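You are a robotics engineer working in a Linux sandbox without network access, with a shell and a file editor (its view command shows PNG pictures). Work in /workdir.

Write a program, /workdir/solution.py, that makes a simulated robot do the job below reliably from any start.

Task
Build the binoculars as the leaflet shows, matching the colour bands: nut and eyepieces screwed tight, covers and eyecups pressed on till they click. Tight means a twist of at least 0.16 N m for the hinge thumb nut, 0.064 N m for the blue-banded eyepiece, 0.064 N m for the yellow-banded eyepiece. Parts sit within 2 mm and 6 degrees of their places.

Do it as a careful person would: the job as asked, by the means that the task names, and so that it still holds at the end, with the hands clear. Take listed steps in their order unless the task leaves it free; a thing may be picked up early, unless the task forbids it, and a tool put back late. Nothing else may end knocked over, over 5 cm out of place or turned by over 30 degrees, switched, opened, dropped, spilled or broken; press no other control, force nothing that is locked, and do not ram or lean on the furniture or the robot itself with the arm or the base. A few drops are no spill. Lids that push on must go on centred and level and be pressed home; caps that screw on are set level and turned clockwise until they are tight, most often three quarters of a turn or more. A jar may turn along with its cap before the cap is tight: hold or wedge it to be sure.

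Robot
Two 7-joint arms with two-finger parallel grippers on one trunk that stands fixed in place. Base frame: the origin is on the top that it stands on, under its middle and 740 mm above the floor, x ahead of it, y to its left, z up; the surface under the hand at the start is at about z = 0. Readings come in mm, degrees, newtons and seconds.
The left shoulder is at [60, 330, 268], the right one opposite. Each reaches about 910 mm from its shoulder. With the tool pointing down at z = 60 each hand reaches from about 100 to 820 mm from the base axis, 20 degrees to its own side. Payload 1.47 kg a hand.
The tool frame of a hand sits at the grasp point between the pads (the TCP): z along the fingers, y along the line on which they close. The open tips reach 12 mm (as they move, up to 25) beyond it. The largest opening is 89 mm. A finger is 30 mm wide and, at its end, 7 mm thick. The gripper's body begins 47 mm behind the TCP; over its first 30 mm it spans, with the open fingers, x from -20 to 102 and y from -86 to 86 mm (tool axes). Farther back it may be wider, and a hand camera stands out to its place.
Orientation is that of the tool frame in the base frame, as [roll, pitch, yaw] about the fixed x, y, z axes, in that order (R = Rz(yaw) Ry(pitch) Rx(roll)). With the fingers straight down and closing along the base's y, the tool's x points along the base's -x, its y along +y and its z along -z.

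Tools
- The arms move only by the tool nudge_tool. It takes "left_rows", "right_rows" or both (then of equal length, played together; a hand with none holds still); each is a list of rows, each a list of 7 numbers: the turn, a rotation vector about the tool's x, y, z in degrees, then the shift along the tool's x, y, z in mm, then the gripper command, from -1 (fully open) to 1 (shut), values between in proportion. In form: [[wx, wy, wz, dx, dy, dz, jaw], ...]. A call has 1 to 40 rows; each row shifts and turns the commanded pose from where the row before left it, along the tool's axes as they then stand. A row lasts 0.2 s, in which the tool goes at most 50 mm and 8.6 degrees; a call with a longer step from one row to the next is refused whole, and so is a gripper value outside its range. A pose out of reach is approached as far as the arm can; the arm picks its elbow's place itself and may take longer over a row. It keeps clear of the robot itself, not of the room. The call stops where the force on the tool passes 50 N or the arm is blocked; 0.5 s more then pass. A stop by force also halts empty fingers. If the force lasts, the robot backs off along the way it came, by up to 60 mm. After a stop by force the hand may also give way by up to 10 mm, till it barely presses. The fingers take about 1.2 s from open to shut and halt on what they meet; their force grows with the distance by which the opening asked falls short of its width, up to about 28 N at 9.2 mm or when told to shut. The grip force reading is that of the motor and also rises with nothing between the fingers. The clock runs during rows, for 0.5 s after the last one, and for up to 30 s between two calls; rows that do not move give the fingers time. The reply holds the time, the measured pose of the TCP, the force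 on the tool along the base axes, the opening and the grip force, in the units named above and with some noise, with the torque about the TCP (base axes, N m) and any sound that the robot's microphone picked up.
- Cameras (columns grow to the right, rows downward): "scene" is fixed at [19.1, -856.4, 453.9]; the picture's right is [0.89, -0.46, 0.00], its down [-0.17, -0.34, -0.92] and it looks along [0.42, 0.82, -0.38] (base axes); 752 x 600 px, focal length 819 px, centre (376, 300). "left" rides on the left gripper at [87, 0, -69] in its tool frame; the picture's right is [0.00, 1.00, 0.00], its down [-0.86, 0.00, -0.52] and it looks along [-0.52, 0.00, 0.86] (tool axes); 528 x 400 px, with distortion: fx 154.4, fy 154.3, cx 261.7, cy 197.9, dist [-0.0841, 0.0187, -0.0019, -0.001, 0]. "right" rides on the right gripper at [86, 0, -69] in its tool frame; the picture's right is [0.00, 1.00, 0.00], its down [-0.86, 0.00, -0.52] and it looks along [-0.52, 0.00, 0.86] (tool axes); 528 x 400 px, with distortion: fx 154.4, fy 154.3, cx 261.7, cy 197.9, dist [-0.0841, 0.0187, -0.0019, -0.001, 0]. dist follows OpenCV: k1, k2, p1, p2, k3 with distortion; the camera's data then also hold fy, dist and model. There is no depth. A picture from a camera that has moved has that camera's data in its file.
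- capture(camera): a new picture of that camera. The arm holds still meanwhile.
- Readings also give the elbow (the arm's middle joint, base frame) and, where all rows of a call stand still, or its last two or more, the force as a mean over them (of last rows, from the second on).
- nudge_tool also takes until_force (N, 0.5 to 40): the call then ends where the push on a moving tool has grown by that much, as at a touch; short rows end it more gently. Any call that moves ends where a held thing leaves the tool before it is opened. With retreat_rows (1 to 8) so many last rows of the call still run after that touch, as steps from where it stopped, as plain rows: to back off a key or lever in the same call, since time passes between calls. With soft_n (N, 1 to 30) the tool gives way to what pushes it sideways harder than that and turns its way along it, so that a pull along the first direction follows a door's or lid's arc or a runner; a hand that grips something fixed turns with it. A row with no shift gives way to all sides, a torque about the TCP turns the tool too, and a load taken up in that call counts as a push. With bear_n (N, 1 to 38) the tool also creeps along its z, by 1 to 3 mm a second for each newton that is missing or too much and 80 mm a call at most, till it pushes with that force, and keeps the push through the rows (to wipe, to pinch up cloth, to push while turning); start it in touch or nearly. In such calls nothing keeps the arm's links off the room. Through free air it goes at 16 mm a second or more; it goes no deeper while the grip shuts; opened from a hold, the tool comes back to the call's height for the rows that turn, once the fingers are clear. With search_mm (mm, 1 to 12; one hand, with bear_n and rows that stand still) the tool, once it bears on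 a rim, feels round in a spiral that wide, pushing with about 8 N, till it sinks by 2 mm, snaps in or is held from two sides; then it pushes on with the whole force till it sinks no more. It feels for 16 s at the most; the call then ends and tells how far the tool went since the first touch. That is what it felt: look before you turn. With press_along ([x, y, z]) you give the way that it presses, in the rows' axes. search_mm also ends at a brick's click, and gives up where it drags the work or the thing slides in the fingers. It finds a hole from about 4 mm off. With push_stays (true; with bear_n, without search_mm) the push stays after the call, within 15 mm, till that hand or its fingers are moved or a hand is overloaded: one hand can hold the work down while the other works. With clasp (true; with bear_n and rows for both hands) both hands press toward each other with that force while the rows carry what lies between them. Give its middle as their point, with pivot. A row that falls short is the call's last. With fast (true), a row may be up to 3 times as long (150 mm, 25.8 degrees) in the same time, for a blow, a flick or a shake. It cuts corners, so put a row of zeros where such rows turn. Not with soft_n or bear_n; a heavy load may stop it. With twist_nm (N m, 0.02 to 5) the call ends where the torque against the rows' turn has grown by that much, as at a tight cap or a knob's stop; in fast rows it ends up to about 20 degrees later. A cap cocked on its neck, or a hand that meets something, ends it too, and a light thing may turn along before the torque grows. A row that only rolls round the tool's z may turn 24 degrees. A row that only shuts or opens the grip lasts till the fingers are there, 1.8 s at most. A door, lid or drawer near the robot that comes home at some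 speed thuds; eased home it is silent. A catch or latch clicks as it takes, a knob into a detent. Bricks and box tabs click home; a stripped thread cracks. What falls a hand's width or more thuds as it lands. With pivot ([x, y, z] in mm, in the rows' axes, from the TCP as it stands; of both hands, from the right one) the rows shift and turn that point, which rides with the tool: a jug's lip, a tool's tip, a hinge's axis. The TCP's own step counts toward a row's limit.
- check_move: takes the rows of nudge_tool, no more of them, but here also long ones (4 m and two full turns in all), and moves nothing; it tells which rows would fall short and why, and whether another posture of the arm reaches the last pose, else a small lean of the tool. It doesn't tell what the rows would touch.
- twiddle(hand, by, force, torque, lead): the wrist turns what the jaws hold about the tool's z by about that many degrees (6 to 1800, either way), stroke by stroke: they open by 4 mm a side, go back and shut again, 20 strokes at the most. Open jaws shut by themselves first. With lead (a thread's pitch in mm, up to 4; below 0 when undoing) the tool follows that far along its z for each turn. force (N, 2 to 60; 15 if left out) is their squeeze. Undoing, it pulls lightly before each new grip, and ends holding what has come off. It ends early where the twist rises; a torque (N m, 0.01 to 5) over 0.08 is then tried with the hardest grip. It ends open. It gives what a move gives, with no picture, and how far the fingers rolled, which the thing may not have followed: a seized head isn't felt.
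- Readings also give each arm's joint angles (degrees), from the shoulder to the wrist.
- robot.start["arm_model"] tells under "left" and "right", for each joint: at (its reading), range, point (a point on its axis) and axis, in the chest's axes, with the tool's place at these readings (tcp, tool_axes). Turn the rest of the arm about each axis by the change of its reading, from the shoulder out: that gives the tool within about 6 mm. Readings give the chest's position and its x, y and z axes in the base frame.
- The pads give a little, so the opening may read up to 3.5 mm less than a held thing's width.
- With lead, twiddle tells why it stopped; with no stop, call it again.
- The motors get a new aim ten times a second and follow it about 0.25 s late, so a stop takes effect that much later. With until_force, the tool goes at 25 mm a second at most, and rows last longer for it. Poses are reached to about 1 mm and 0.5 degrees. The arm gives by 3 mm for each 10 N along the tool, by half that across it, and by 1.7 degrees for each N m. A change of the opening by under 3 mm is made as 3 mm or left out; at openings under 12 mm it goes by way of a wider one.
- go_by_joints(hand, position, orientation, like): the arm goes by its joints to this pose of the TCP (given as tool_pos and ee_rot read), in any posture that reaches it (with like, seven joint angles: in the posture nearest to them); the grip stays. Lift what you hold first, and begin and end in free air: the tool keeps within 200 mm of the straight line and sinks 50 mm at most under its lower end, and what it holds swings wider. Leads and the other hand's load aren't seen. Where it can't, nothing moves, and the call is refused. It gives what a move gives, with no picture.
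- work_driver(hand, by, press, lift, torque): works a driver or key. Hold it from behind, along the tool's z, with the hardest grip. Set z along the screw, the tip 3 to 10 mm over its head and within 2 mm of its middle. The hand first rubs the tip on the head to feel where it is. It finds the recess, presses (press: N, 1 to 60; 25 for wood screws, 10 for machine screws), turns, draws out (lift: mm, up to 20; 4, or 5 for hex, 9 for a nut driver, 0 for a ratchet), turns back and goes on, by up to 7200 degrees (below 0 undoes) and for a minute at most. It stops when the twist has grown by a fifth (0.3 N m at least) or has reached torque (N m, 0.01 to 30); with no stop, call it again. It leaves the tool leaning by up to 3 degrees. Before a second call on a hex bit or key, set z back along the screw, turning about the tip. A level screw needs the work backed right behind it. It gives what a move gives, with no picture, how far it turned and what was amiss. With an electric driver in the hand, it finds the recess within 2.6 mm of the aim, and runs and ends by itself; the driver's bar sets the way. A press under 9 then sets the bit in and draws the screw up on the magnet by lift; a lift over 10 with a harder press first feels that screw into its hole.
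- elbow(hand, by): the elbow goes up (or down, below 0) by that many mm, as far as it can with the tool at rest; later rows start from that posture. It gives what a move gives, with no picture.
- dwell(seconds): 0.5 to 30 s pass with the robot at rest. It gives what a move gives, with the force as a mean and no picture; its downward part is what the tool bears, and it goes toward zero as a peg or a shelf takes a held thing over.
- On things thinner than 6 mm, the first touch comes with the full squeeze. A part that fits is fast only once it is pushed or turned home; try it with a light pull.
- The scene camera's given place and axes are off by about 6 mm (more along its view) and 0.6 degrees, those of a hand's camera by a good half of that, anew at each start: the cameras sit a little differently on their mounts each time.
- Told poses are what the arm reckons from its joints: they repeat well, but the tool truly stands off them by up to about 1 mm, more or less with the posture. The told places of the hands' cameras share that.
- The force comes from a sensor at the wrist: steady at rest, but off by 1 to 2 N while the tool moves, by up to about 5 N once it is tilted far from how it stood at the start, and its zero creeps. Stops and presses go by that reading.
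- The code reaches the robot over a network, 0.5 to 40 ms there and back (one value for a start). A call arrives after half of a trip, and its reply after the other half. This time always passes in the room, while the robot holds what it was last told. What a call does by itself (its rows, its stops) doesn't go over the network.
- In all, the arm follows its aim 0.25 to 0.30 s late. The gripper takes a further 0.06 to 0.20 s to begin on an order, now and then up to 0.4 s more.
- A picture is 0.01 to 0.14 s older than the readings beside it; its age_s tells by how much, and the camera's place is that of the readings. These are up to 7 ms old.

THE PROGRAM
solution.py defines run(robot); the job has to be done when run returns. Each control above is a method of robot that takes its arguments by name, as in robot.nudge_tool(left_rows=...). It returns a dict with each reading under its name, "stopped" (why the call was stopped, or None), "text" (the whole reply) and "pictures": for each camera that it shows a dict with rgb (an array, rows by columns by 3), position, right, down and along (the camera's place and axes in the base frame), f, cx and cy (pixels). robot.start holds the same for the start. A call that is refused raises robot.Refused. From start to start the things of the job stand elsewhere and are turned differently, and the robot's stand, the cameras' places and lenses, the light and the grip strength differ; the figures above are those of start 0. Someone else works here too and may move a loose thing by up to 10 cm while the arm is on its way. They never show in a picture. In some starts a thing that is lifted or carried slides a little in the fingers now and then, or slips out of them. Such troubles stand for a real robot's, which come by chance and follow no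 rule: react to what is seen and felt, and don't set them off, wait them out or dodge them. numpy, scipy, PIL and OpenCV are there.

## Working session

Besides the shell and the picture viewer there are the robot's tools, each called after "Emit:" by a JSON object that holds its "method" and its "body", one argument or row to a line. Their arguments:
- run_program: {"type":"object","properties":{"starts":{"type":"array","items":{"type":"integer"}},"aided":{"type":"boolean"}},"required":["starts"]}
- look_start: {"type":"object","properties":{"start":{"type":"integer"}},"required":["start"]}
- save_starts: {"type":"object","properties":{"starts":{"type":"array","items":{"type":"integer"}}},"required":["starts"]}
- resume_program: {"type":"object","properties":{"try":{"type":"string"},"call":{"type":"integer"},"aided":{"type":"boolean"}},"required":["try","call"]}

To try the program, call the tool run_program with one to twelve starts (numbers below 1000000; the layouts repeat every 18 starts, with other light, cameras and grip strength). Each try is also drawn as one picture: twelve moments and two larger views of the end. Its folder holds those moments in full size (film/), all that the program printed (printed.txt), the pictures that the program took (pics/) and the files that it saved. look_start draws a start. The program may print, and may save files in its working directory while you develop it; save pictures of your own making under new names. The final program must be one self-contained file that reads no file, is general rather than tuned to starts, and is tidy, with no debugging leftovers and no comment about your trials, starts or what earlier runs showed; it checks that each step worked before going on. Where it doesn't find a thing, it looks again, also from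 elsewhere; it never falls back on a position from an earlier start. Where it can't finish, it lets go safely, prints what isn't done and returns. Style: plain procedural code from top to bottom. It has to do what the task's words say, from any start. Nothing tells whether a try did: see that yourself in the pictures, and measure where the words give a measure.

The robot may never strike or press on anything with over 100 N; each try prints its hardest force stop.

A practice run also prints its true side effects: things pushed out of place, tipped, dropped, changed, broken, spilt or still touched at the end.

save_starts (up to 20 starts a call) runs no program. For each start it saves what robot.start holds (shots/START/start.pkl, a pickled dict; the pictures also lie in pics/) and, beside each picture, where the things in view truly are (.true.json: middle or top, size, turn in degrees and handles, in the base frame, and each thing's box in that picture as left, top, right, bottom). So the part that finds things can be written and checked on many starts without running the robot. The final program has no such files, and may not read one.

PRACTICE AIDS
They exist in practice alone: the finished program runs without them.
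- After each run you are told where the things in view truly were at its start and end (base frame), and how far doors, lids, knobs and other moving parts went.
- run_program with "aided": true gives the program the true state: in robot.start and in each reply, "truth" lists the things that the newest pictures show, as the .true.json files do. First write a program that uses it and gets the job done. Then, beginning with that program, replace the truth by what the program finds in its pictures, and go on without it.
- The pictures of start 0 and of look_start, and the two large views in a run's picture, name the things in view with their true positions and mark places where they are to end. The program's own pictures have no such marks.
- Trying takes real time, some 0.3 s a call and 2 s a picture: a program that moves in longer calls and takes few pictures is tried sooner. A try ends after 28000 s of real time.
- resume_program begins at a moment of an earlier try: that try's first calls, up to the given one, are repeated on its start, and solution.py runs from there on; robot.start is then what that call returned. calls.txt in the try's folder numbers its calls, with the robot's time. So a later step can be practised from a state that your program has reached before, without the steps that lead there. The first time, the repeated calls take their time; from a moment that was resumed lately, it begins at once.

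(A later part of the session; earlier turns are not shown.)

```bash
cd /workdir; cat src/g_plan* src/h_take*
```

```text
# ---------------------------------------------------------------- choosing grips, spots and ways

# How high above a part's foot the finger tips take it for fitting.
TIP_HEIGHT = {"collar": 1.5, "red ring": 1.5, "nut": 2.5, "mounted prism": 10.5, "bare prism": 7, "dioptre ring": 1.5,
              "eyecup": 4, "blue cover": 21, "yellow cover": 21, "blue eyepiece": 22, "yellow eyepiece": 22}
PICK_TILT, STAND_TILT = -30, 60
SPARE_GAP = 12
BODY_BLOCKS = ((PLATE, 9.5), ((-32, 32, -78, 78), 60), ((-25, 25, -71, 71), 71), ((-4, 23, -72, 72), 88), (7, PIN_TOP))


def height_map(without=None):
    """How high things stand on each cell of the table."""
    layers = [state["furniture"]] + [top * (outside(shape, MAP - state["body"]) < 0.5) for shape, top in BODY_BLOCKS]
    layers += [(part["place"][2] + extent(part)[2]) * (footprint(part, MAP) < 1)
               for part in state["parts"] + state["fitted"] if part is not without]
    return np.float32(np.max(layers, axis=0))


def widened(heights, by):
    return cv2.dilate(heights, cv2.getStructuringElement(cv2.MORPH_ELLIPSE, (2 * int(by / MAP_STEP) + 1,) * 2))


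@functools.cache
def hand_points(width, gap):
    """Points that outline a hand whose fingers move between two openings."""
    tip, half = tip_reach(width), gap / 2
    blocks = [corners(-16, 14.5, width / 2, half + 9, tip - 14, tip, 4), corners(-17, 17, half, half + 19, tip - 50, tip - 14, 9),
              corners(-18, 18, half, half + 36, tip - 64, tip - 46, 10), corners(-18, 18, 40, 60 + 0.36 * gap, -95, tip - 62, 14),
              corners(-24, 24, 0, 58, -150, -45, 18), corners(24, 106, 0, 21, -120, -54, 20),
              corners(-74, -24, 0, 22, -140, -86, 22), corners(-48, 48, 0, 48, -300, -140, 30)]
    return np.vstack(blocks + [block * [1, -1, 1] for block in blocks])


def clearance(points, position, axes, heights):
    """How far the lowest of some points on the tool stands above what lies under it."""
    world = position + points @ axes.T
    cells = np.clip(np.round((world[:, :2] - MAP[0, 0, :2]) / MAP_STEP).astype(int), 0, np.array(heights.shape) - 1)
    return (world[:, 2] - heights[cells[:, 0], cells[:, 1]]).min()


def way_over(hand, position, axes, points, without=None):
    """A low way that clears everything and ends over the given pose."""
    heights = np.maximum(widened(height_map(without), 12), 48)
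    poses = swing(hand, position, axes)
    needed = np.array([14 - clearance(points, *pose, heights) for pose in poses])
    lowest = max(needed[-1], position[2])
    needed = maximum_filter1d(needed, 3)
    needed[[0, -1]] = np.maximum(needed[[0, -1]], [state["aim"][hand][0][2], lowest])
    count = np.arange(len(poses))
    levels = np.max(needed - 12 * abs(count - count[:, None]), axis=1)
    way = [(place + level * UP, frame) for (place, frame), level in zip(poses, levels)]
    return way[::2] + [(poses[-1][0] + lowest * UP, axes)]


def travel(hand, position, axes, rest=0):
    """Takes an empty hand to a pose in free air; tells whether it got there."""
    gap = round(float(reading(hand, "finger_gap")))
    return not follow(hand, way_over(hand, position, axes, hand_points(gap, gap)) + [(position, axes)], rest=rest)


def park(hand):
    """Takes a hand out of the other's way and gives its arm an easy posture again."""
    position, axes = shoulder(hand) * [1, 1, 0] + 380 * toward(60 * SIDE[hand]) + 320 * UP, attitude(60 * SIDE[hand])
    if not arrived(hand, position, axes) and not travel(hand, position, axes):
        now, now_axes = tool_pose(hand)
        outward = (now - shoulder(hand)) * [1, 1, 0]
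        way_up = UP + unit(outward) * np.clip((520 - np.linalg.norm(outward)) / 200, -0.5, 0.6)
        feel_to(hand, now + max(260 - now[2], 1) * way_up, now_axes, step=10, force=8)
    if (tangled(hand) or not arrived(hand, position, axes)) and tool_pose(hand)[0][2] > body_top() + 75:
        with contextlib.suppress(state["robot"].Refused):
            command("go_by_joints", hand=hand, position=position.tolist(), orientation=[180, 0, 60 * SIDE[hand]],
                    like=easy_posture(hand, position, axes)[0].tolist())
        state["aim"][hand] = tool_pose(hand)


def surroundings(without):
    """Height maps with growing margins round everything but one part, the robot's own pillars included."""
    heights = height_map(without)
    for at, radius in PILLARS:
        heights[outside(radius - 8, MAP - at) < 0] = 330
    return [widened(heights, margin) for margin in (0, 2, 6, 14)]


def pose_cost(hand, position, axes, points, maps):
    """Low for a tool pose with an easy arm and room to spare; inf where it would touch or can't be reached."""
    if clearance(points, position, axes, maps[0]) < 0.4:
        return np.inf
    strain = easy_posture(hand, position, axes)[1]
    cramped = sum(weight * (clearance(points, position, axes, heights) < 0.4) for weight, heights in zip((2, 0.8, 0.3), maps[1:]))
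    return strain + cramped if strain < 1.6 else np.inf


def grip_on(part, turn, tilt, lean, tips, offset):
    """A grip turned from the part's heading, its lowest finger corner this high, set off toward its camera side."""
    heading = part["heading"] + turn
    axes = attitude(heading, tilt, lean)
    width = extent(part)[1 if is_round(part) or turn % 180 == 0 else 0]
    tip, outer = tip_reach(width), (width + SPARE_GAP) / 2 + 9
    depth = np.max(corners(-16, 14.5, -outer, outer, tip, tip) @ -axes[2])
    pad = axes @ [-8 * np.clip(tilt / 20, -1, 1), 0, tip - 6]
    return {"position": part["place"] + offset * toward(heading) - pad * [1, 1, 0] + (tips + depth) * UP, "axes": axes,
            "width": width, "spec": (turn, tilt, lean, tips, offset)}


def grip_specs(part, purpose):
    """The grips that serve a purpose: to seat a part, to stand it up or only to move it."""
    kind, tall = part["kind"], extent(part)[2]
    turns = range(0, 360, 15) if is_round(part) else (0, 180) if kind == "bare prism" else (0, 90, 180, 270)
    if purpose == "stand":
        return [(0, PICK_TILT, 0, 13, -3) if "cover" in kind else (0, PICK_TILT, 0, 2.6, 9)]
    if purpose == "move":
        tips = (15, 30) if tall > 40 else (12,) if tall > 30 else (1.5,) if tall < 14 else (1.5, 5 if kind == "bare prism" else tall / 2)
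        leans = (0, 12, -12, 20, -20, 28, -28) if "prism" in kind else (0, 12, -12)
        specs = itertools.product(turns[::1 + is_round(part)], (0, 15, -15, 30, -30, 45), leans, tips, (0, 7, -7))
        return [spec for spec in specs if not ("eyepiece" in kind and part["lying"] and spec[0] % 180 and (spec[2] or spec[4]))]
    if kind == "mounted prism":
        return list(itertools.product((90, 270), [0], [0], [TIP_HEIGHT[kind]], (6, -6)))
    return [(turn, 0, 0, TIP_HEIGHT[kind], 0) for turn in ((90, 270) if "cover" in kind else turns)]


def seat_attitudes(hand, kind, spec, seat):
    """Strain and axes, easiest first, of the attitudes in which a hand can fit a part that it holds so."""
    point = state["body"] + seat + 40 * UP
    headings = (90, -90)
    if "cover" in kind:
        headings = [spec[0]]
    elif kind == "mounted prism":
        headings = [-90 * np.sign(spec[4] * seat[1])]
    elif kind in THREADS:
        headings = [bearing(point - shoulder(hand)) + ROLL_RANGE]
    strains = sorted((easy_posture(hand, point, attitude(heading))[1], heading) for heading in headings)
    return [(strain, attitude(heading + state["pin"][hand][1])) for strain, heading in strains if strain < 1.2]


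def good_grips(part, purpose, seat, maps):
    """The grips that can be made on a part for a purpose, each with its cost."""
    grips = []
    for spec, hand in itertools.product(grip_specs(part, purpose), SIDE):
        grip = dict(grip_on(part, *spec), hand=hand, purpose=purpose, part=part)
        cost = pose_cost(hand, grip["position"], grip["axes"], hand_points(grip["width"], grip["width"] + SPARE_GAP), maps)
        if cost < np.inf and purpose == "seat":
            cost += min([strain for strain, _ in seat_attitudes(hand, part["kind"], spec, seat)], default=np.inf)
        if purpose == "move":
            cost += 2 + abs(spec[1]) / 40 + (spec[2] / 20) ** 2 + abs(spec[4]) / 20
        if cost < np.inf:
            grips.append(dict(grip, cost=cost + np.linalg.norm(grip["position"] - shoulder(hand)) / 1500))
    return grips


def next_purpose(part):
    return "stand" if part["lying"] else "seat"


def grips_in_order(kind, seat, failed):
    """All grips on the loose parts of a kind, best first; those that only move a part come in where others are poor."""
    def cost(grip):
        return grip["cost"] + sum(0.2 * (hand == grip["hand"]) + 0.5 * ((hand, spec) == (grip["hand"], grip["spec"])) for hand, spec in failed)
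    parts = [(part, surroundings(part)) for part in state["parts"] if part["kind"] == kind]
    grips = [grip for part, maps in parts for grip in good_grips(part, next_purpose(part), seat, maps)]
    yield from sorted((grip for grip in grips if cost(grip) < 2.2), key=cost)[:12]
    grips += [grip for part, maps in parts for grip in good_grips(part, "move", seat, maps)]
    yield from sorted((grip for grip in grips if cost(grip) >= 2.2), key=cost)[:60]


def free_spots(grip, seat):
    """Yields tool poses that set a held part down where its next grip is easy, with the part as it then is."""
    hand, part, standing = grip["hand"], grip["part"], grip["purpose"] == "stand"
    maps, (origin, own_axes) = surroundings(part), grip["held"]
    room = cv2.distanceTransform(np.uint8(maps[0] == 0), cv2.DIST_L2, 5)[::10, ::10] * MAP_STEP
    places = MAP[::10, ::10]
    usable = (room > max(extent(part)[:2]) / 2 + 35) & (abs(places[..., 1] - state["body"][1] / 4) < 450) & (places[..., 0] > 150)
    radius = np.linalg.norm((places - shoulder(hand))[..., :2], axis=-1)
    effort = (abs(radius - (500 if standing else 400)) + np.linalg.norm(places - part["place"], axis=-1) / 3
              + 3 * np.maximum(110 - room, 0))
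    points = hand_points(grip["width"], grip["width"] + SPARE_GAP)
    for place in places[usable][np.argsort(effort[usable])][:250]:
        for twist in (0, 30, -30, 60, -60, 90, -90, 130, -130):
            axes = attitude(bearing(place - shoulder(hand)) + twist, STAND_TILT if standing else grip["spec"][1])
            lying = part["lying"] and not standing
            there = dict(part, place=place, heading=bearing(axes @ own_axes[:, 2 * lying]), lying=lying)
            position = part_pose(there)[0] - axes @ origin
            drawn_back = position - 55 * axes[:, 2] + 60 * UP
            if pose_cost(hand, position + UP, axes, points, maps) < 0.7 and easy_posture(hand, drawn_back, axes)[1] < 0.9:
                if any(grip["cost"] < 1.2 for grip in good_grips(there, next_purpose(there), seat, maps)):
                    yield position, axes, there
                    break


# ---------------------------------------------------------------- looking round

# Camera places over the left half of the table, and the hand's heading there; the right hand mirrors them.
SURVEY = ((170, 150, 195), (240, 440, 240), (350, 280, 225), (400, 400, 350), (410, 120, 0), (290, 130, 20), (270, -20, 330))
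BODY_VIEWS = ((90, 0, 200), (0, 25, 215), (270, 0, 200), (180, -25, 215))


def view_from(hand, eye, heading, rest=0):
    axes = attitude(heading)
    travel(hand, eye - axes @ CAMERA_ON_TOOL, axes, rest)
    return aim(take_view(hand))


def nearest_hand_first():
    return sorted(SIDE, key=lambda hand: abs(tool_pose(hand)[0][1]))


def make_ready(hand):
    park(OTHER[hand])
    if tangled(hand):
        park(hand)


def look_round(attempt):
    """Views of the whole table; each attempt looks from somewhat different places."""
    shift = 25 * toward(120 * attempt) * (attempt > 0) + (280 + 15 * (attempt % 2)) * UP
    views = []
    for hand in nearest_hand_first():
        make_ready(hand)
        set_gap(hand, FULL_GAP)
        views += [view_from(hand, shift + [x, y * SIDE[hand], 0], heading * SIDE[hand]) for x, y, heading in SURVEY]
    return views


def calibrate(hand, views):
    make_ready(hand)
    for turn in (0, 20, -20):
        close = [view_from(hand, state["body"] + [0, y * SIDE[hand], z], (heading + turn) * SIDE[hand], rest=3)
                 for heading, y, z in BODY_VIEWS]
        if fit_mount(hand, close, views):
            return True
    return False


def take_stock(views):
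    """Lists the loose parts that are still needed and maps what else stands on the table."""
    maps = {height: top_map(views, height, tall_things()) for height in (LOW_MAP, HIGH_MAP)}
    wanted = [kind for kind, _, _ in STEPS[len(state["fitted"]):]]
    views = [with_slopes(view) for view in views]
    state["parts"] = [sharpen(part, views) for part in find_parts({height: maps[height][0] for height in maps}, wanted)]
    state["furniture"] = find_furniture(*maps[LOW_MAP])


def get_bearings():
    """Finds the stand, the leaflet and the parts, and lets each arm measure the body for itself."""
    for attempt in range(3):
        views = look_round(attempt)
        if find_stand_and_leaflet(views) and all(calibrate(hand, views) for hand in nearest_hand_first()):
            find_stand_and_leaflet(views)
            state["body"] = np.mean([place for place, _ in state["pin"].values()], axis=0) * [1, 1, 0]
            take_stock(views)
            return True
    return False


# ---------------------------------------------------------------- taking and putting down

def lookout(grip):
    """The pose over a grip from which the camera sees the part well: steeply, and a bare prism from its side."""
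    part, (heading, tilt, _) = grip["part"], angles_of(grip["axes"])
    position = part["place"] + (extent(part)[2] + 85) * UP
    if part["kind"] == "bare prism":
        sides = part["heading"] + np.array([90, -90, 55, -55, 125, -125])
        strains = [easy_posture(grip["hand"], position, attitude(side))[1] + 0.3 * (k > 1) for k, side in enumerate(sides)]
        return position, attitude(sides[np.argmin(strains)])
    return position, attitude(heading, min(tilt, 0))


def open_points(grip):
    return hand_points(grip["width"], grip["width"] + SPARE_GAP)


def choose_grip(kind, seat, failed):
    """The best grip that the arm can reach."""
    for grip in grips_in_order(kind, seat, failed):
        make_ready(grip["hand"])
        way = way_over(grip["hand"], *lookout(grip), open_points(grip))
        if reachable(grip["hand"], way + [(grip["position"] + height * UP, grip["axes"]) for height in (90, 45, 0)]):
            return grip
    return None


def close_view(grip):
    part = grip["part"]
    return with_slopes(take_view(grip["hand"]), [other for other in state["parts"]
                                                 if other is not part and footprint(other, part["place"]) < 90])


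def look_at(grip):
    """Measures the part anew from close by; tells whether it is there."""
    hand, part = grip["hand"], grip["part"]
    set_gap(hand, grip["width"] + SPARE_GAP)
    if follow(hand, way_over(hand, *lookout(grip), open_points(grip)), rest=2):
        return False
    grip["view"] = close_view(grip)
    part.update(identify(part, [grip["view"]], 20))
    return part["support"] > (0.18 if part["kind"] == "bare prism" else 0.32)


def outdated(grip):
    """Tells whether the part has turned out to be too far from where and how the grip was planned."""
    now = grip_on(grip["part"], *grip["spec"])
    return (np.linalg.norm(now["position"] - grip["position"]) > 8 or np.linalg.norm(spin_between(now["axes"], grip["axes"])) > 15
            or grip["purpose"] not in ("move", next_purpose(grip["part"])))


def shut_gap(grip):
    """The opening to ask for when gripping: soft rubber is only squeezed a little."""
    return grip["width"] - 5.5 if grip["part"]["kind"] == "eyecup" else 0


def loaded(grip):
    """Tells whether the jaws are shut on something."""
    hand = grip["hand"]
    return state["jaw"][hand] == jaw_for(shut_gap(grip)) and reading(hand, "finger_gap") > max(shut_gap(grip) + 1, 4)


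def holds(grip):
    """Tells whether the jaws are shut on something as wide as the part."""
    return loaded(grip) and -4.5 < reading(grip["hand"], "finger_gap") - grip["width"] < 2.5


def close_on(grip):
    set_gap(grip["hand"], shut_gap(grip))
    return holds(grip)


def let_go(grip):
    """Opens the jaws and draws the hand back till its fingers are clear of the part."""
    set_gap(grip["hand"], grip["width"] + SPARE_GAP)
    nudge(grip["hand"], [[0, 0, 0, 0, 0, -step] for step in (3, 7, 15, 15, 15)])


def take(grip):
    """Looks at the part once more from just above and grips it; tells whether it is in the hand."""
    hand, part = grip["hand"], grip["part"]
    grip.update(grip_on(part, *grip["spec"]))
    hover, support = max(extent(part)[2] - grip["spec"][3], 0) + 18, part["support"]
    if (follow(hand, way_over(hand, grip["position"], grip["axes"], open_points(grip)))
            or feel_to(hand, grip["position"] + hover * UP, grip["axes"], step=10)):
        return False
    part.update(measure(part, [grip["view"], close_view(grip)], 2.5, 4))
    grip.update(grip_on(part, *grip["spec"]))
    if part["support"] < 0.65 * support or feel_to(hand, grip["position"] + (hover - 12) * UP, grip["axes"]):
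        return False
    feel_to(hand, grip["position"], grip["axes"], step=3)
    if tool_pose(hand)[0][2] > grip["position"][2] + 2.5 or not close_on(grip):
        let_go(grip)
        return False
    grip["held"] = seat_in_hand(grip)
    return True


def seat_in_hand(grip):
    """Origin and axes of a freshly gripped part in the tool's frame: the jaws have centred and squared it."""
    part, (position, axes) = grip["part"], tool_pose(grip["hand"])
    if grip["spec"][2]:
        upright = grip_on(part, *grip["spec"][:2], 0, *grip["spec"][3:])
        position, axes = upright["position"] + abs(grip["spec"][2]) / 3 * UP, upright["axes"]
    heading = angles_of(axes)[0]
    place = part["place"] + toward(heading + 90) * (toward(heading + 90) @ (position - part["place"]))
    origin, own_axes = part_pose(dict(part, place=place, heading=heading - grip["spec"][0]))
    return axes.T @ (origin + state["pin"][grip["hand"]][0][2] * UP - position), axes.T @ own_axes


def loaded_way(grip, position, axes):
    length, width, height = SIZES[grip["part"]["kind"]]
    origin, own_axes = grip["held"]
    box = corners(-length / 2, length / 2, -width / 2, width / 2, 0, height, 12)
    points = np.vstack([hand_points(grip["width"], grip["width"]), origin + box @ own_axes.T])
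    return way_over(grip["hand"], position, axes, points, grip["part"])


def carry_over(grip, position, axes):
    """Carries the held part till it hangs over a pose; tells whether it got there."""
    hand, way = grip["hand"], loaded_way(grip, position, axes)
    lift = way[0][0][2] - tool_pose(hand)[0][2]
    if lift > 8 and rise(hand, min(lift, 15)):
        return False
    return not follow(hand, way, rest=2) and loaded(grip)


def put_down(grip, seat):
    """Sets the held part down on a free spot, else where it was; tells whether the list of parts has its place."""
    hand, part = grip["hand"], grip["part"]
    spots = itertools.chain(itertools.islice(free_spots(grip, seat), 25), [(grip["position"], grip["axes"], part)])
    for position, axes, there in spots:
        if reachable(hand, loaded_way(grip, position, axes) + [(position, axes)]) and carry_over(grip, position, axes):
            if not feel_to(hand, position + 11 * UP, axes):
                feel_to(hand, position - 8 * UP, axes, step=1, force=2.5)
            if tool_pose(hand)[0][2] < position[2] + 18 and loaded(grip):
                in_order = holds(grip)
                let_go(grip)
                part.update(there)
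                return in_order
        if not loaded(grip):
            return False
    position, axes = tool_pose(hand)
    feel_to(hand, position * [1, 1, 0], axes, step=2, force=2.5)
    let_go(grip)
    return False
```

```bash
cd /workdir; cat src/i_fit* src/d_parts*; cat tools/dev.py
```

```text
# ---------------------------------------------------------------- fitting the parts

# In the leaflet's order: the kind, where its foot comes to rest by the hinge pin, and the height at which it enters.
STEPS = [("collar", (0, 0, 72), 105), ("red ring", (0, 0, 86), 105), ("nut", (0, 0, 103.3), 105),
         ("mounted prism", (-1.2, 35.8, 63), 89), ("mounted prism", (-1.2, -35.8, 63), 89),
         ("bare prism", (9, 45.8, 83), 88), ("bare prism", (9, -45.8, 83), 88),
         ("blue cover", (0, 46, 59.2), 104), ("yellow cover", (0, -46, 59.2), 104),
         ("blue eyepiece", (-11, 36, 123), 129), ("yellow eyepiece", (-11, -36, 123), 129),
         ("dioptre ring", (-11, 36, 129), 146), ("dioptre ring", (-11, -36, 129), 146),
         ("eyecup", (-11, 36, 141), 146), ("eyecup", (-11, -36, 141), 146)]
SEARCH = [np.zeros(3)] + [radius * toward(angle) for radius, count in ((0.9, 6), (1.8, 10)) for angle in np.arange(count) * 360 / count]


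def seat_point(hand, seat):
    place, turn = state["pin"][hand]
    return place + about("z", turn) @ seat


def feel_in(grip, position, axes, depth):
    """Lowers the held part into its seat; where it catches on a rim, lifts it a little and tries beside."""
    hand, kind = grip["hand"], grip["part"]["kind"]
    slack = 12 if kind in ("collar", "red ring") else 3 if "cover" in kind else 1.8
    if feel_to(hand, position + (depth + 4) * UP, axes):
        return False
    for offsets in zip(SEARCH, SEARCH[1:] + SEARCH[:1]):
        touched = feel_to(hand, position + offsets[0] - 4 * UP, axes, step=1, force=2.5)
        height = tool_pose(hand)[0][2] - position[2]
        if not holds(grip) or not slack < height < depth + 3:
            return touched and holds(grip) and height < slack
        follow(hand, [(position + offset + (height + 2.5) * UP, axes) for offset in offsets], step=2, rest=1)
    return False


def tighten(hand, tight, zero):
    """Turns on in small steps while the twist stays up; tells whether it came well over what counts as tight."""
    twists = []
    while len(twists) < 4 or len(twists) < 12 and twists[-1] > 0.6 * tight:
        nudge(hand, [[0, 0, 2, 0, 0, 0]])
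        twists.append(reading(hand, "moment")[2] - zero)
        if twists[-1] > tight + max(0.4 * tight, 0.035):
            return True
    return np.mean(twists[-4:]) > tight + 0.02


def screw_tight(grip, zero):
    """Turns the held part clockwise stroke by stroke, following it down its thread; tells whether it came tight."""
    hand, (lead, travel_in, step, tight) = grip["hand"], THREADS[grip["part"]["kind"]]
    start, rolled = tool_pose(hand)[0], 0.0
    for _ in range(30):
        room = reading(hand, "joint angles")[6] * SIDE[hand] + ROLL_RANGE
        if room < 30:
            set_gap(hand, grip["width"] + 9)
            nudge(hand, [[0, 0, -(2 * ROLL_RANGE - room) / 13, 0, 0, 0]] * 13)
            follow(hand, [(start - min(lead * rolled / 360, travel_in) * UP, attitude(angles_of(tool_pose(hand)[1])[0]))])
            zero = reading(hand, "moment")[2]
            if not close_on(grip):
                return False
            continue
        depths = np.minimum(lead * (rolled + step * np.arange(min(int(room / step), 40) + 1)) / 360, travel_in)
        resisted = nudge(hand, [[0, 0, step, 0, 0, sink] for sink in np.diff(depths)], twist_nm=max(tight / 2, 0.05))
        rolled += room - reading(hand, "joint angles")[6] * SIDE[hand] - ROLL_RANGE
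        if resisted and tighten(hand, tight, zero):
            return True
    return False


def push(hand, force):
    """Pushes straight down in stages, up to a force; tells whether a click was heard."""
    start = reading(hand, "wrist_force")
    for _ in range(12):
        load = reading(hand, "wrist_force") - start
        if load[2] > force:
            break
        shift = tool_pose(hand)[1].T @ np.r_[np.clip(load[:2] / 12, -0.6, 0.6), -min(2.0, (force + 2 - load[2]) / 3.3)]
        nudge(hand, [np.r_[0, 0, 0, shift / 2]] * 2)
        if "snap" in state["reply"]["text"]:
            return True
    return False


def touch_top(hand, point, headings, gap):
    """Rests the finger tips on the top of a fitted part; gives how much higher than the point that is."""
    position = point + tip_reach(gap) * UP
    axes = attitude(min(headings, key=lambda heading: easy_posture(hand, position, attitude(heading))[1]
                        + abs(wrap(heading - angles_of(tool_pose(hand)[1])[0])) / 360))
    travel(hand, position + 30 * UP, axes)
    set_gap(hand, gap)
    if not feel_to(hand, position + 5 * UP, axes, step=2):
        feel_to(hand, position - 6 * UP, axes, step=1, force=2.5)
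    return tool_pose(hand)[0][2] - position[2]


def back_off(hand):
    position, axes = tool_pose(hand)
    for _ in range(2):
        if not follow(hand, [(position + 3 * UP, axes), (position + 45 * UP, axes)], step=15):
            break


def fasten(grip, seat, zero):
    """Screws or presses a seated part home as its kind needs, and leaves it; tells whether that worked."""
    hand, kind = grip["hand"], grip["part"]["kind"]
    if kind in THREADS:
        if not screw_tight(grip, zero):
            return False
        let_go(grip)
        height = touch_top(hand, seat_point(hand, seat) + (SIZES[kind][2] - THREADS[kind][1]) * UP, range(0, 360, 30), 14)
        back_off(hand)
        return height < 2.5
    if "cover" not in kind and kind != "eyecup":
        let_go(grip)
        return True
    clicked = "snap" in state["reply"]["text"] or push(hand, 18 if "cover" in kind else 6)
    let_go(grip)
    if not clicked:
        side = np.sign(seat[1])
        top, headings, gap = (52, (41 * side, 221 * side), 37) if "cover" in kind else (18, (90, -90), 24)
        clicked = abs(touch_top(hand, seat_point(hand, seat) + top * UP, headings, gap)) < 4 and push(hand, 40)
        back_off(hand)
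    return clicked


def take_back(grip, position, axes):
    """Grips a doubtful part again and pulls lightly: a loose one comes off, and one that is fast is left."""
    hand = grip["hand"]
    if not holds(grip):
        set_gap(hand, grip["width"] + SPARE_GAP)
        if travel(hand, position + 50 * UP, axes) and not feel_to(hand, position + 2 * UP, axes, step=3):
            close_on(grip)
    fast = holds(grip) and feel_to(hand, position + 15 * UP, axes, step=1, force=3)
    if fast or not holds(grip):
        let_go(grip)
    return fast


def fit_held(grip, seat, entry):
    """Brings the held part to its seat and fastens it there; tells whether that worked."""
    hand = grip["hand"]
    axes = seat_attitudes(hand, grip["part"]["kind"], grip["spec"], seat)[0][1]
    position = seat_point(hand, seat) - axes @ grip["held"][0]
    if not (carry_over(grip, position, axes) and holds(grip)):
        return False
    zero = reading(hand, "moment")[2]
    if not feel_in(grip, position, axes, entry - seat[2]):
        return False
    position = tool_pose(hand)[0]
    return fasten(grip, seat, zero) or take_back(grip, position, axes) and grip["part"]["kind"] not in THREADS


def do_step(kind, seat, entry):
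    """Fits a part of this kind, moving it or standing it up first where needed; tells whether it is in place."""
    failed, looks, changes = [], 0, 0
    for _ in range(22):
        grip = choose_grip(kind, seat, failed)
        seen = grip is not None and look_at(grip)
        changes = changes + 1 if seen and outdated(grip) else 0
        if changes in (1, 2):
            continue
        taken = seen and not changes and take(grip)
        if taken and grip["purpose"] == "seat" and fit_held(grip, seat, entry):
            state["parts"] = [part for part in state["parts"] if part is not grip["part"]]
            sunk = THREADS[kind][1] if kind in THREADS else 0
            state["fitted"].append({"kind": kind, "place": state["body"] + seat - sunk * UP, "lying": False,
                                    "heading": 90 * (kind == "bare prism")})
            return True
        set_down = taken and loaded(grip) and put_down(grip, seat)
        if grip and not (set_down and grip["purpose"] != "seat"):
            failed.append((grip["hand"], grip["spec"]))
        if not set_down:
            looks, changes = looks + 1, 0
            if looks > 6:
                break
            take_stock(look_round(looks))
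    return False


def run(robot):
    state.update(robot=robot, reply=robot.start, jaw=dict.fromkeys(SIDE, -1.0), mount_error=dict.fromkeys(SIDE, np.zeros(6)),
                 body=np.zeros(3), pin={}, parts=[], fitted=[], furniture=np.clip(2.4 * (MAP[..., 0] - 390), 140, 272))
    state.update(aim={hand: tool_pose(hand) for hand in SIDE}, mount={hand: nominal_mount(hand) for hand in SIDE})
    if get_bearings():
        for kind, seat, entry in STEPS:
            if not do_step(kind, np.array(seat, float), entry):
                break
    for hand in SIDE:
        park(hand)
    missing = [kind for kind, _, _ in STEPS[len(state["fitted"]):]]
    print("Not fitted: " + ", ".join(missing) if missing else "The binoculars are built.")


# ---------------------------------------------------------------- the parts

# Length, width and height of each kind as it stands in the binoculars, its origin in the middle of its foot.
SIZES = {
    "collar": (18, 18, 14), "red ring": (28, 28, 10), "nut": (24, 24, 14),
    "mounted prism": (42, 22, 20), "bare prism": (42, 20, 20),
    "blue cover": (59, 58, 71), "yellow cover": (59, 58, 71),
    "blue eyepiece": (24, 24, 36), "yellow eyepiece": (24, 24, 36),
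    "dioptre ring": (34, 34, 9), "eyecup": (35, 35, 18),
}
# For what is screwed on: travel per turn, travel in all, degrees per row and the twist that counts as tight.
THREADS = {"nut": (1.2, 7.3, 12, 0.16), "blue eyepiece": (9, 13, 4, 0.064), "yellow eyepiece": (9, 13, 4, 0.064)}
ON_ITS_SIDE = np.array([[0.0, 0.0, 1.0], [-1.0, 0.0, 0.0], [0.0, -1.0, 0.0]])


def is_round(part):
    return not part["lying"] and SIZES[part["kind"]][0] == SIZES[part["kind"]][1]


def extent(part):
    """A part's size on the table: along its heading, across it and upward."""
    length, width, height = SIZES[part["kind"]]
    return (height, length, width) if part["lying"] else (length, width, height)


def part_pose(part):
    """Origin and axes of a part on the table. A lying one's heading is where its top points."""
    axes = about("z", part["heading"])
    if not part["lying"]:
        return part["place"], axes
    length, _, height = extent(part)
    return part["place"] + axes @ [-length / 2, 0, height / 2], axes @ ON_ITS_SIDE @ about("z", part["roll"])


def outside(shape, points):
    """How far the points lie outside a disc (a radius) or a rectangle (x0, x1, y0, y1)."""
    x, y = points[..., 0], points[..., 1]
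    if np.isscalar(shape):
        return np.hypot(x, y) - shape
    return np.max([shape[0] - x, x - shape[1], shape[2] - y, y - shape[3]], axis=0)


def footprint(part, points):
    length, width, _ = extent(part)
    shape = length / 2 if is_round(part) else (-length / 2, length / 2, -width / 2, width / 2)
    return outside(shape, (points - part["place"]) @ about("z", part["heading"]))


# ---- development hooks
import pickle, sys, time, traceback
np.set_printoptions(precision=1, suppress=True, linewidth=200)
LOG = open('log.txt', 'w', buffering=1); KEPT = []; CALLS = [0]
def note(*a): print(*a, file=LOG)
def slim(o):
    if isinstance(o, dict): return {k: (v.astype(np.uint8) if k == 'rgb' else slim(v)) for k, v in o.items() if k not in ('slopes', 'open', 'view')}
    if isinstance(o, (list, tuple)): return [slim(v) for v in o]
    return o.copy() if isinstance(o, np.ndarray) else o
def brief(o):
    if isinstance(o, dict) and 'spec' in o: return f"<{o['hand']} {o['purpose']} {o['part']['kind']} {o['part']['place'][:2]} {o['part']['heading']:.0f} spec{np.array(o['spec'])} c{o['cost']:.1f}" + (f" held{o['held'][0]}" if 'held' in o else '') + '>'
    if isinstance(o, dict) and 'kind' in o: return f"<{o['kind']} {o['place'][:2]} {o['heading']:.0f} fit{o.get('fit',0):.2f} sup{o.get('support',0):.2f}{' lying' + str(o.get('roll')) if o['lying'] else ''}>"
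    if isinstance(o, np.ndarray): return str(o) if o.size < 4 else str(np.array(angles_of(o))) if o.shape == (3, 3) else '..'
    if isinstance(o, list): return f'[{len(o)}]'
    if isinstance(o, tuple): return '(' + ' '.join(map(brief, o)) + ')'
    if isinstance(o, float): return f'{o:.2f}'
    return str(o)[:40]
_command = command
def command(name, **k):
    r = _command(name, **k); CALLS[0] += 1; state['last'] = r
    if r.get('clock', 0) > 2300 and not RESUME: raise TimeoutError('dev time cap')
    if name == 'capture':
        T = r.get('truth') or []
        for t in T: state.setdefault('truth', {})[t['name'] + str(round(t['centre'][0] / 30)) + str(round(t['centre'][1] / 30))] = t
        return r
    h = k.get('hand') or ('left' if 'left_rows' in k else 'right')
    if name == 'check_move':
        if h + ' hand would fall short' in r: note('      SHORT', h, str(r[h + ' hand would fall short'])[:200])
        return r
    rows = k.get(h + '_rows', []); snd = [l[:80] for l in r['text'].split('\n') if l.startswith('heard')]
    note(f"      {CALLS[0]} {r['clock']:.0f}s {h[0]} {name[:5]}{len(rows)}", *[f'{a[:5]}={v:.2f}' for a, v in k.items() if isinstance(v, (int, float))], np.array(r[h + '_tool_pos']), np.array(angles_of(tool_pose(h)[1])), 'F', np.array(r[h + '_wrist_force']), 'M', r[h + '_moment'], 'gap', r[h + '_finger_gap'], *(['q', np.round(r[h + '_joint angles']).astype(int)] if len(rows) > 7 and len(k) == 1 or not rows else []), ('STOP ' + r['stopped'][:70]) if r['stopped'] else '', *snd)
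    return r
_take_view = take_view
def take_view(hand):
    v = _take_view(hand); f = sys._getframe(1); f = f.f_back if f.f_code.co_name == 'close_view' else f; grip = f.f_locals.get('grip')
    v['tag'] = f.f_locals.get('tag', f.f_code.co_name); v['truth'] = state['last'].get('truth'); v['call'] = CALLS[0]; v['step'] = len(state['fitted'])
    k = slim(v); k['grip'] = slim(grip); k['pin'] = slim(state['pin']); k['parts'] = slim(state['parts'])
    if hand in state['pin']: aim(k)
    pickle.dump(k, open(f'view{CALLS[0]:04d}.pkl', 'wb'))
    if grip and v['truth']:
        near = min(v['truth'], key=lambda t: np.linalg.norm(np.array(t['centre']) - (tool_pose(hand)[0] + 15 * tool_pose(hand)[1][:, 2] if 'held' in grip else grip['part']['place'])))
        note('     truth', v['tag'], near['name'], near['centre'], near['yaw'], near['tilt'], 'in tool', (np.array(near['centre']) - tool_pose(hand)[0]) @ tool_pose(hand)[1])
    return v
def traced(name):
    f = globals()[name]
    def g(*a, **k):
        t = time.process_time(); r = f(*a, **k)
        note(f"@{CALLS[0]} {state['reply']['clock']:.0f}s", name, *map(brief, a), '->', brief(r), f'cpu{time.process_time()-t:.0f}')
        if name == 'look_at': note('     looked', brief(a[0]['part']))
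        if name == 'take_stock': note(*['\n   ' + brief(p) for p in state['parts']])
        if name == 'calibrate': note('   ', state['mount_error'][a[0]], state['pin'][a[0]])
        if name in ('do_step', 'get_bearings', 'put_down'): pickle.dump(slim({k: v for k, v in state.items() if k not in ('robot', 'reply', 'last')}), open(f'state{CALLS[0]:04d}.pk', 'wb'))
        return r
    globals()[name] = g
def peek(name, after):
    f = globals()[name]
    def g(grip, *a):
        if not after and holds(grip) and AIDED[0]: _peek(grip, name)
        r = f(grip, *a)
        if after and AIDED[0]: _peek(dict(grip, held=r), name)
        return r
    globals()[name] = g
def _peek(grip, tag): take_view(grip['hand'])
AIDED = [False]
peek('seat_in_hand', 1); peek('feel_in', 0); peek('let_go', 0)
for _n in 'calibrate take_stock get_bearings choose_grip look_at take put_down feel_in screw_tight push touch_top fasten take_back do_step'.split():
    if _n in globals(): traced(_n)
_measure = measure
def measure(part, views, *a):
    r = _measure(part, views, *a)
    if sys._getframe(1).f_code.co_name == 'take': note('     measured', brief(r))
    return r
_run = run
def run(robot):
    AIDED[0] = 'truth' in robot.start
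    try:
        if RESUME:
            state.update(pickle.load(open(RESUME, 'rb')), robot=robot, reply=robot.start); CALLS[0] = int(RESUME[-7:-3]); state['aim'] = {h: tool_pose(h) for h in SIDE}
            for kind, seat, entry in STEPS[len(state['fitted']):LAST]:
                if not do_step(kind, np.array(seat, float), entry): print('FAILED', kind); break
        else:
            del STEPS[99:]; _run(robot)
    except Exception:
        note(traceback.format_exc()); print(traceback.format_exc()[-600:])
```

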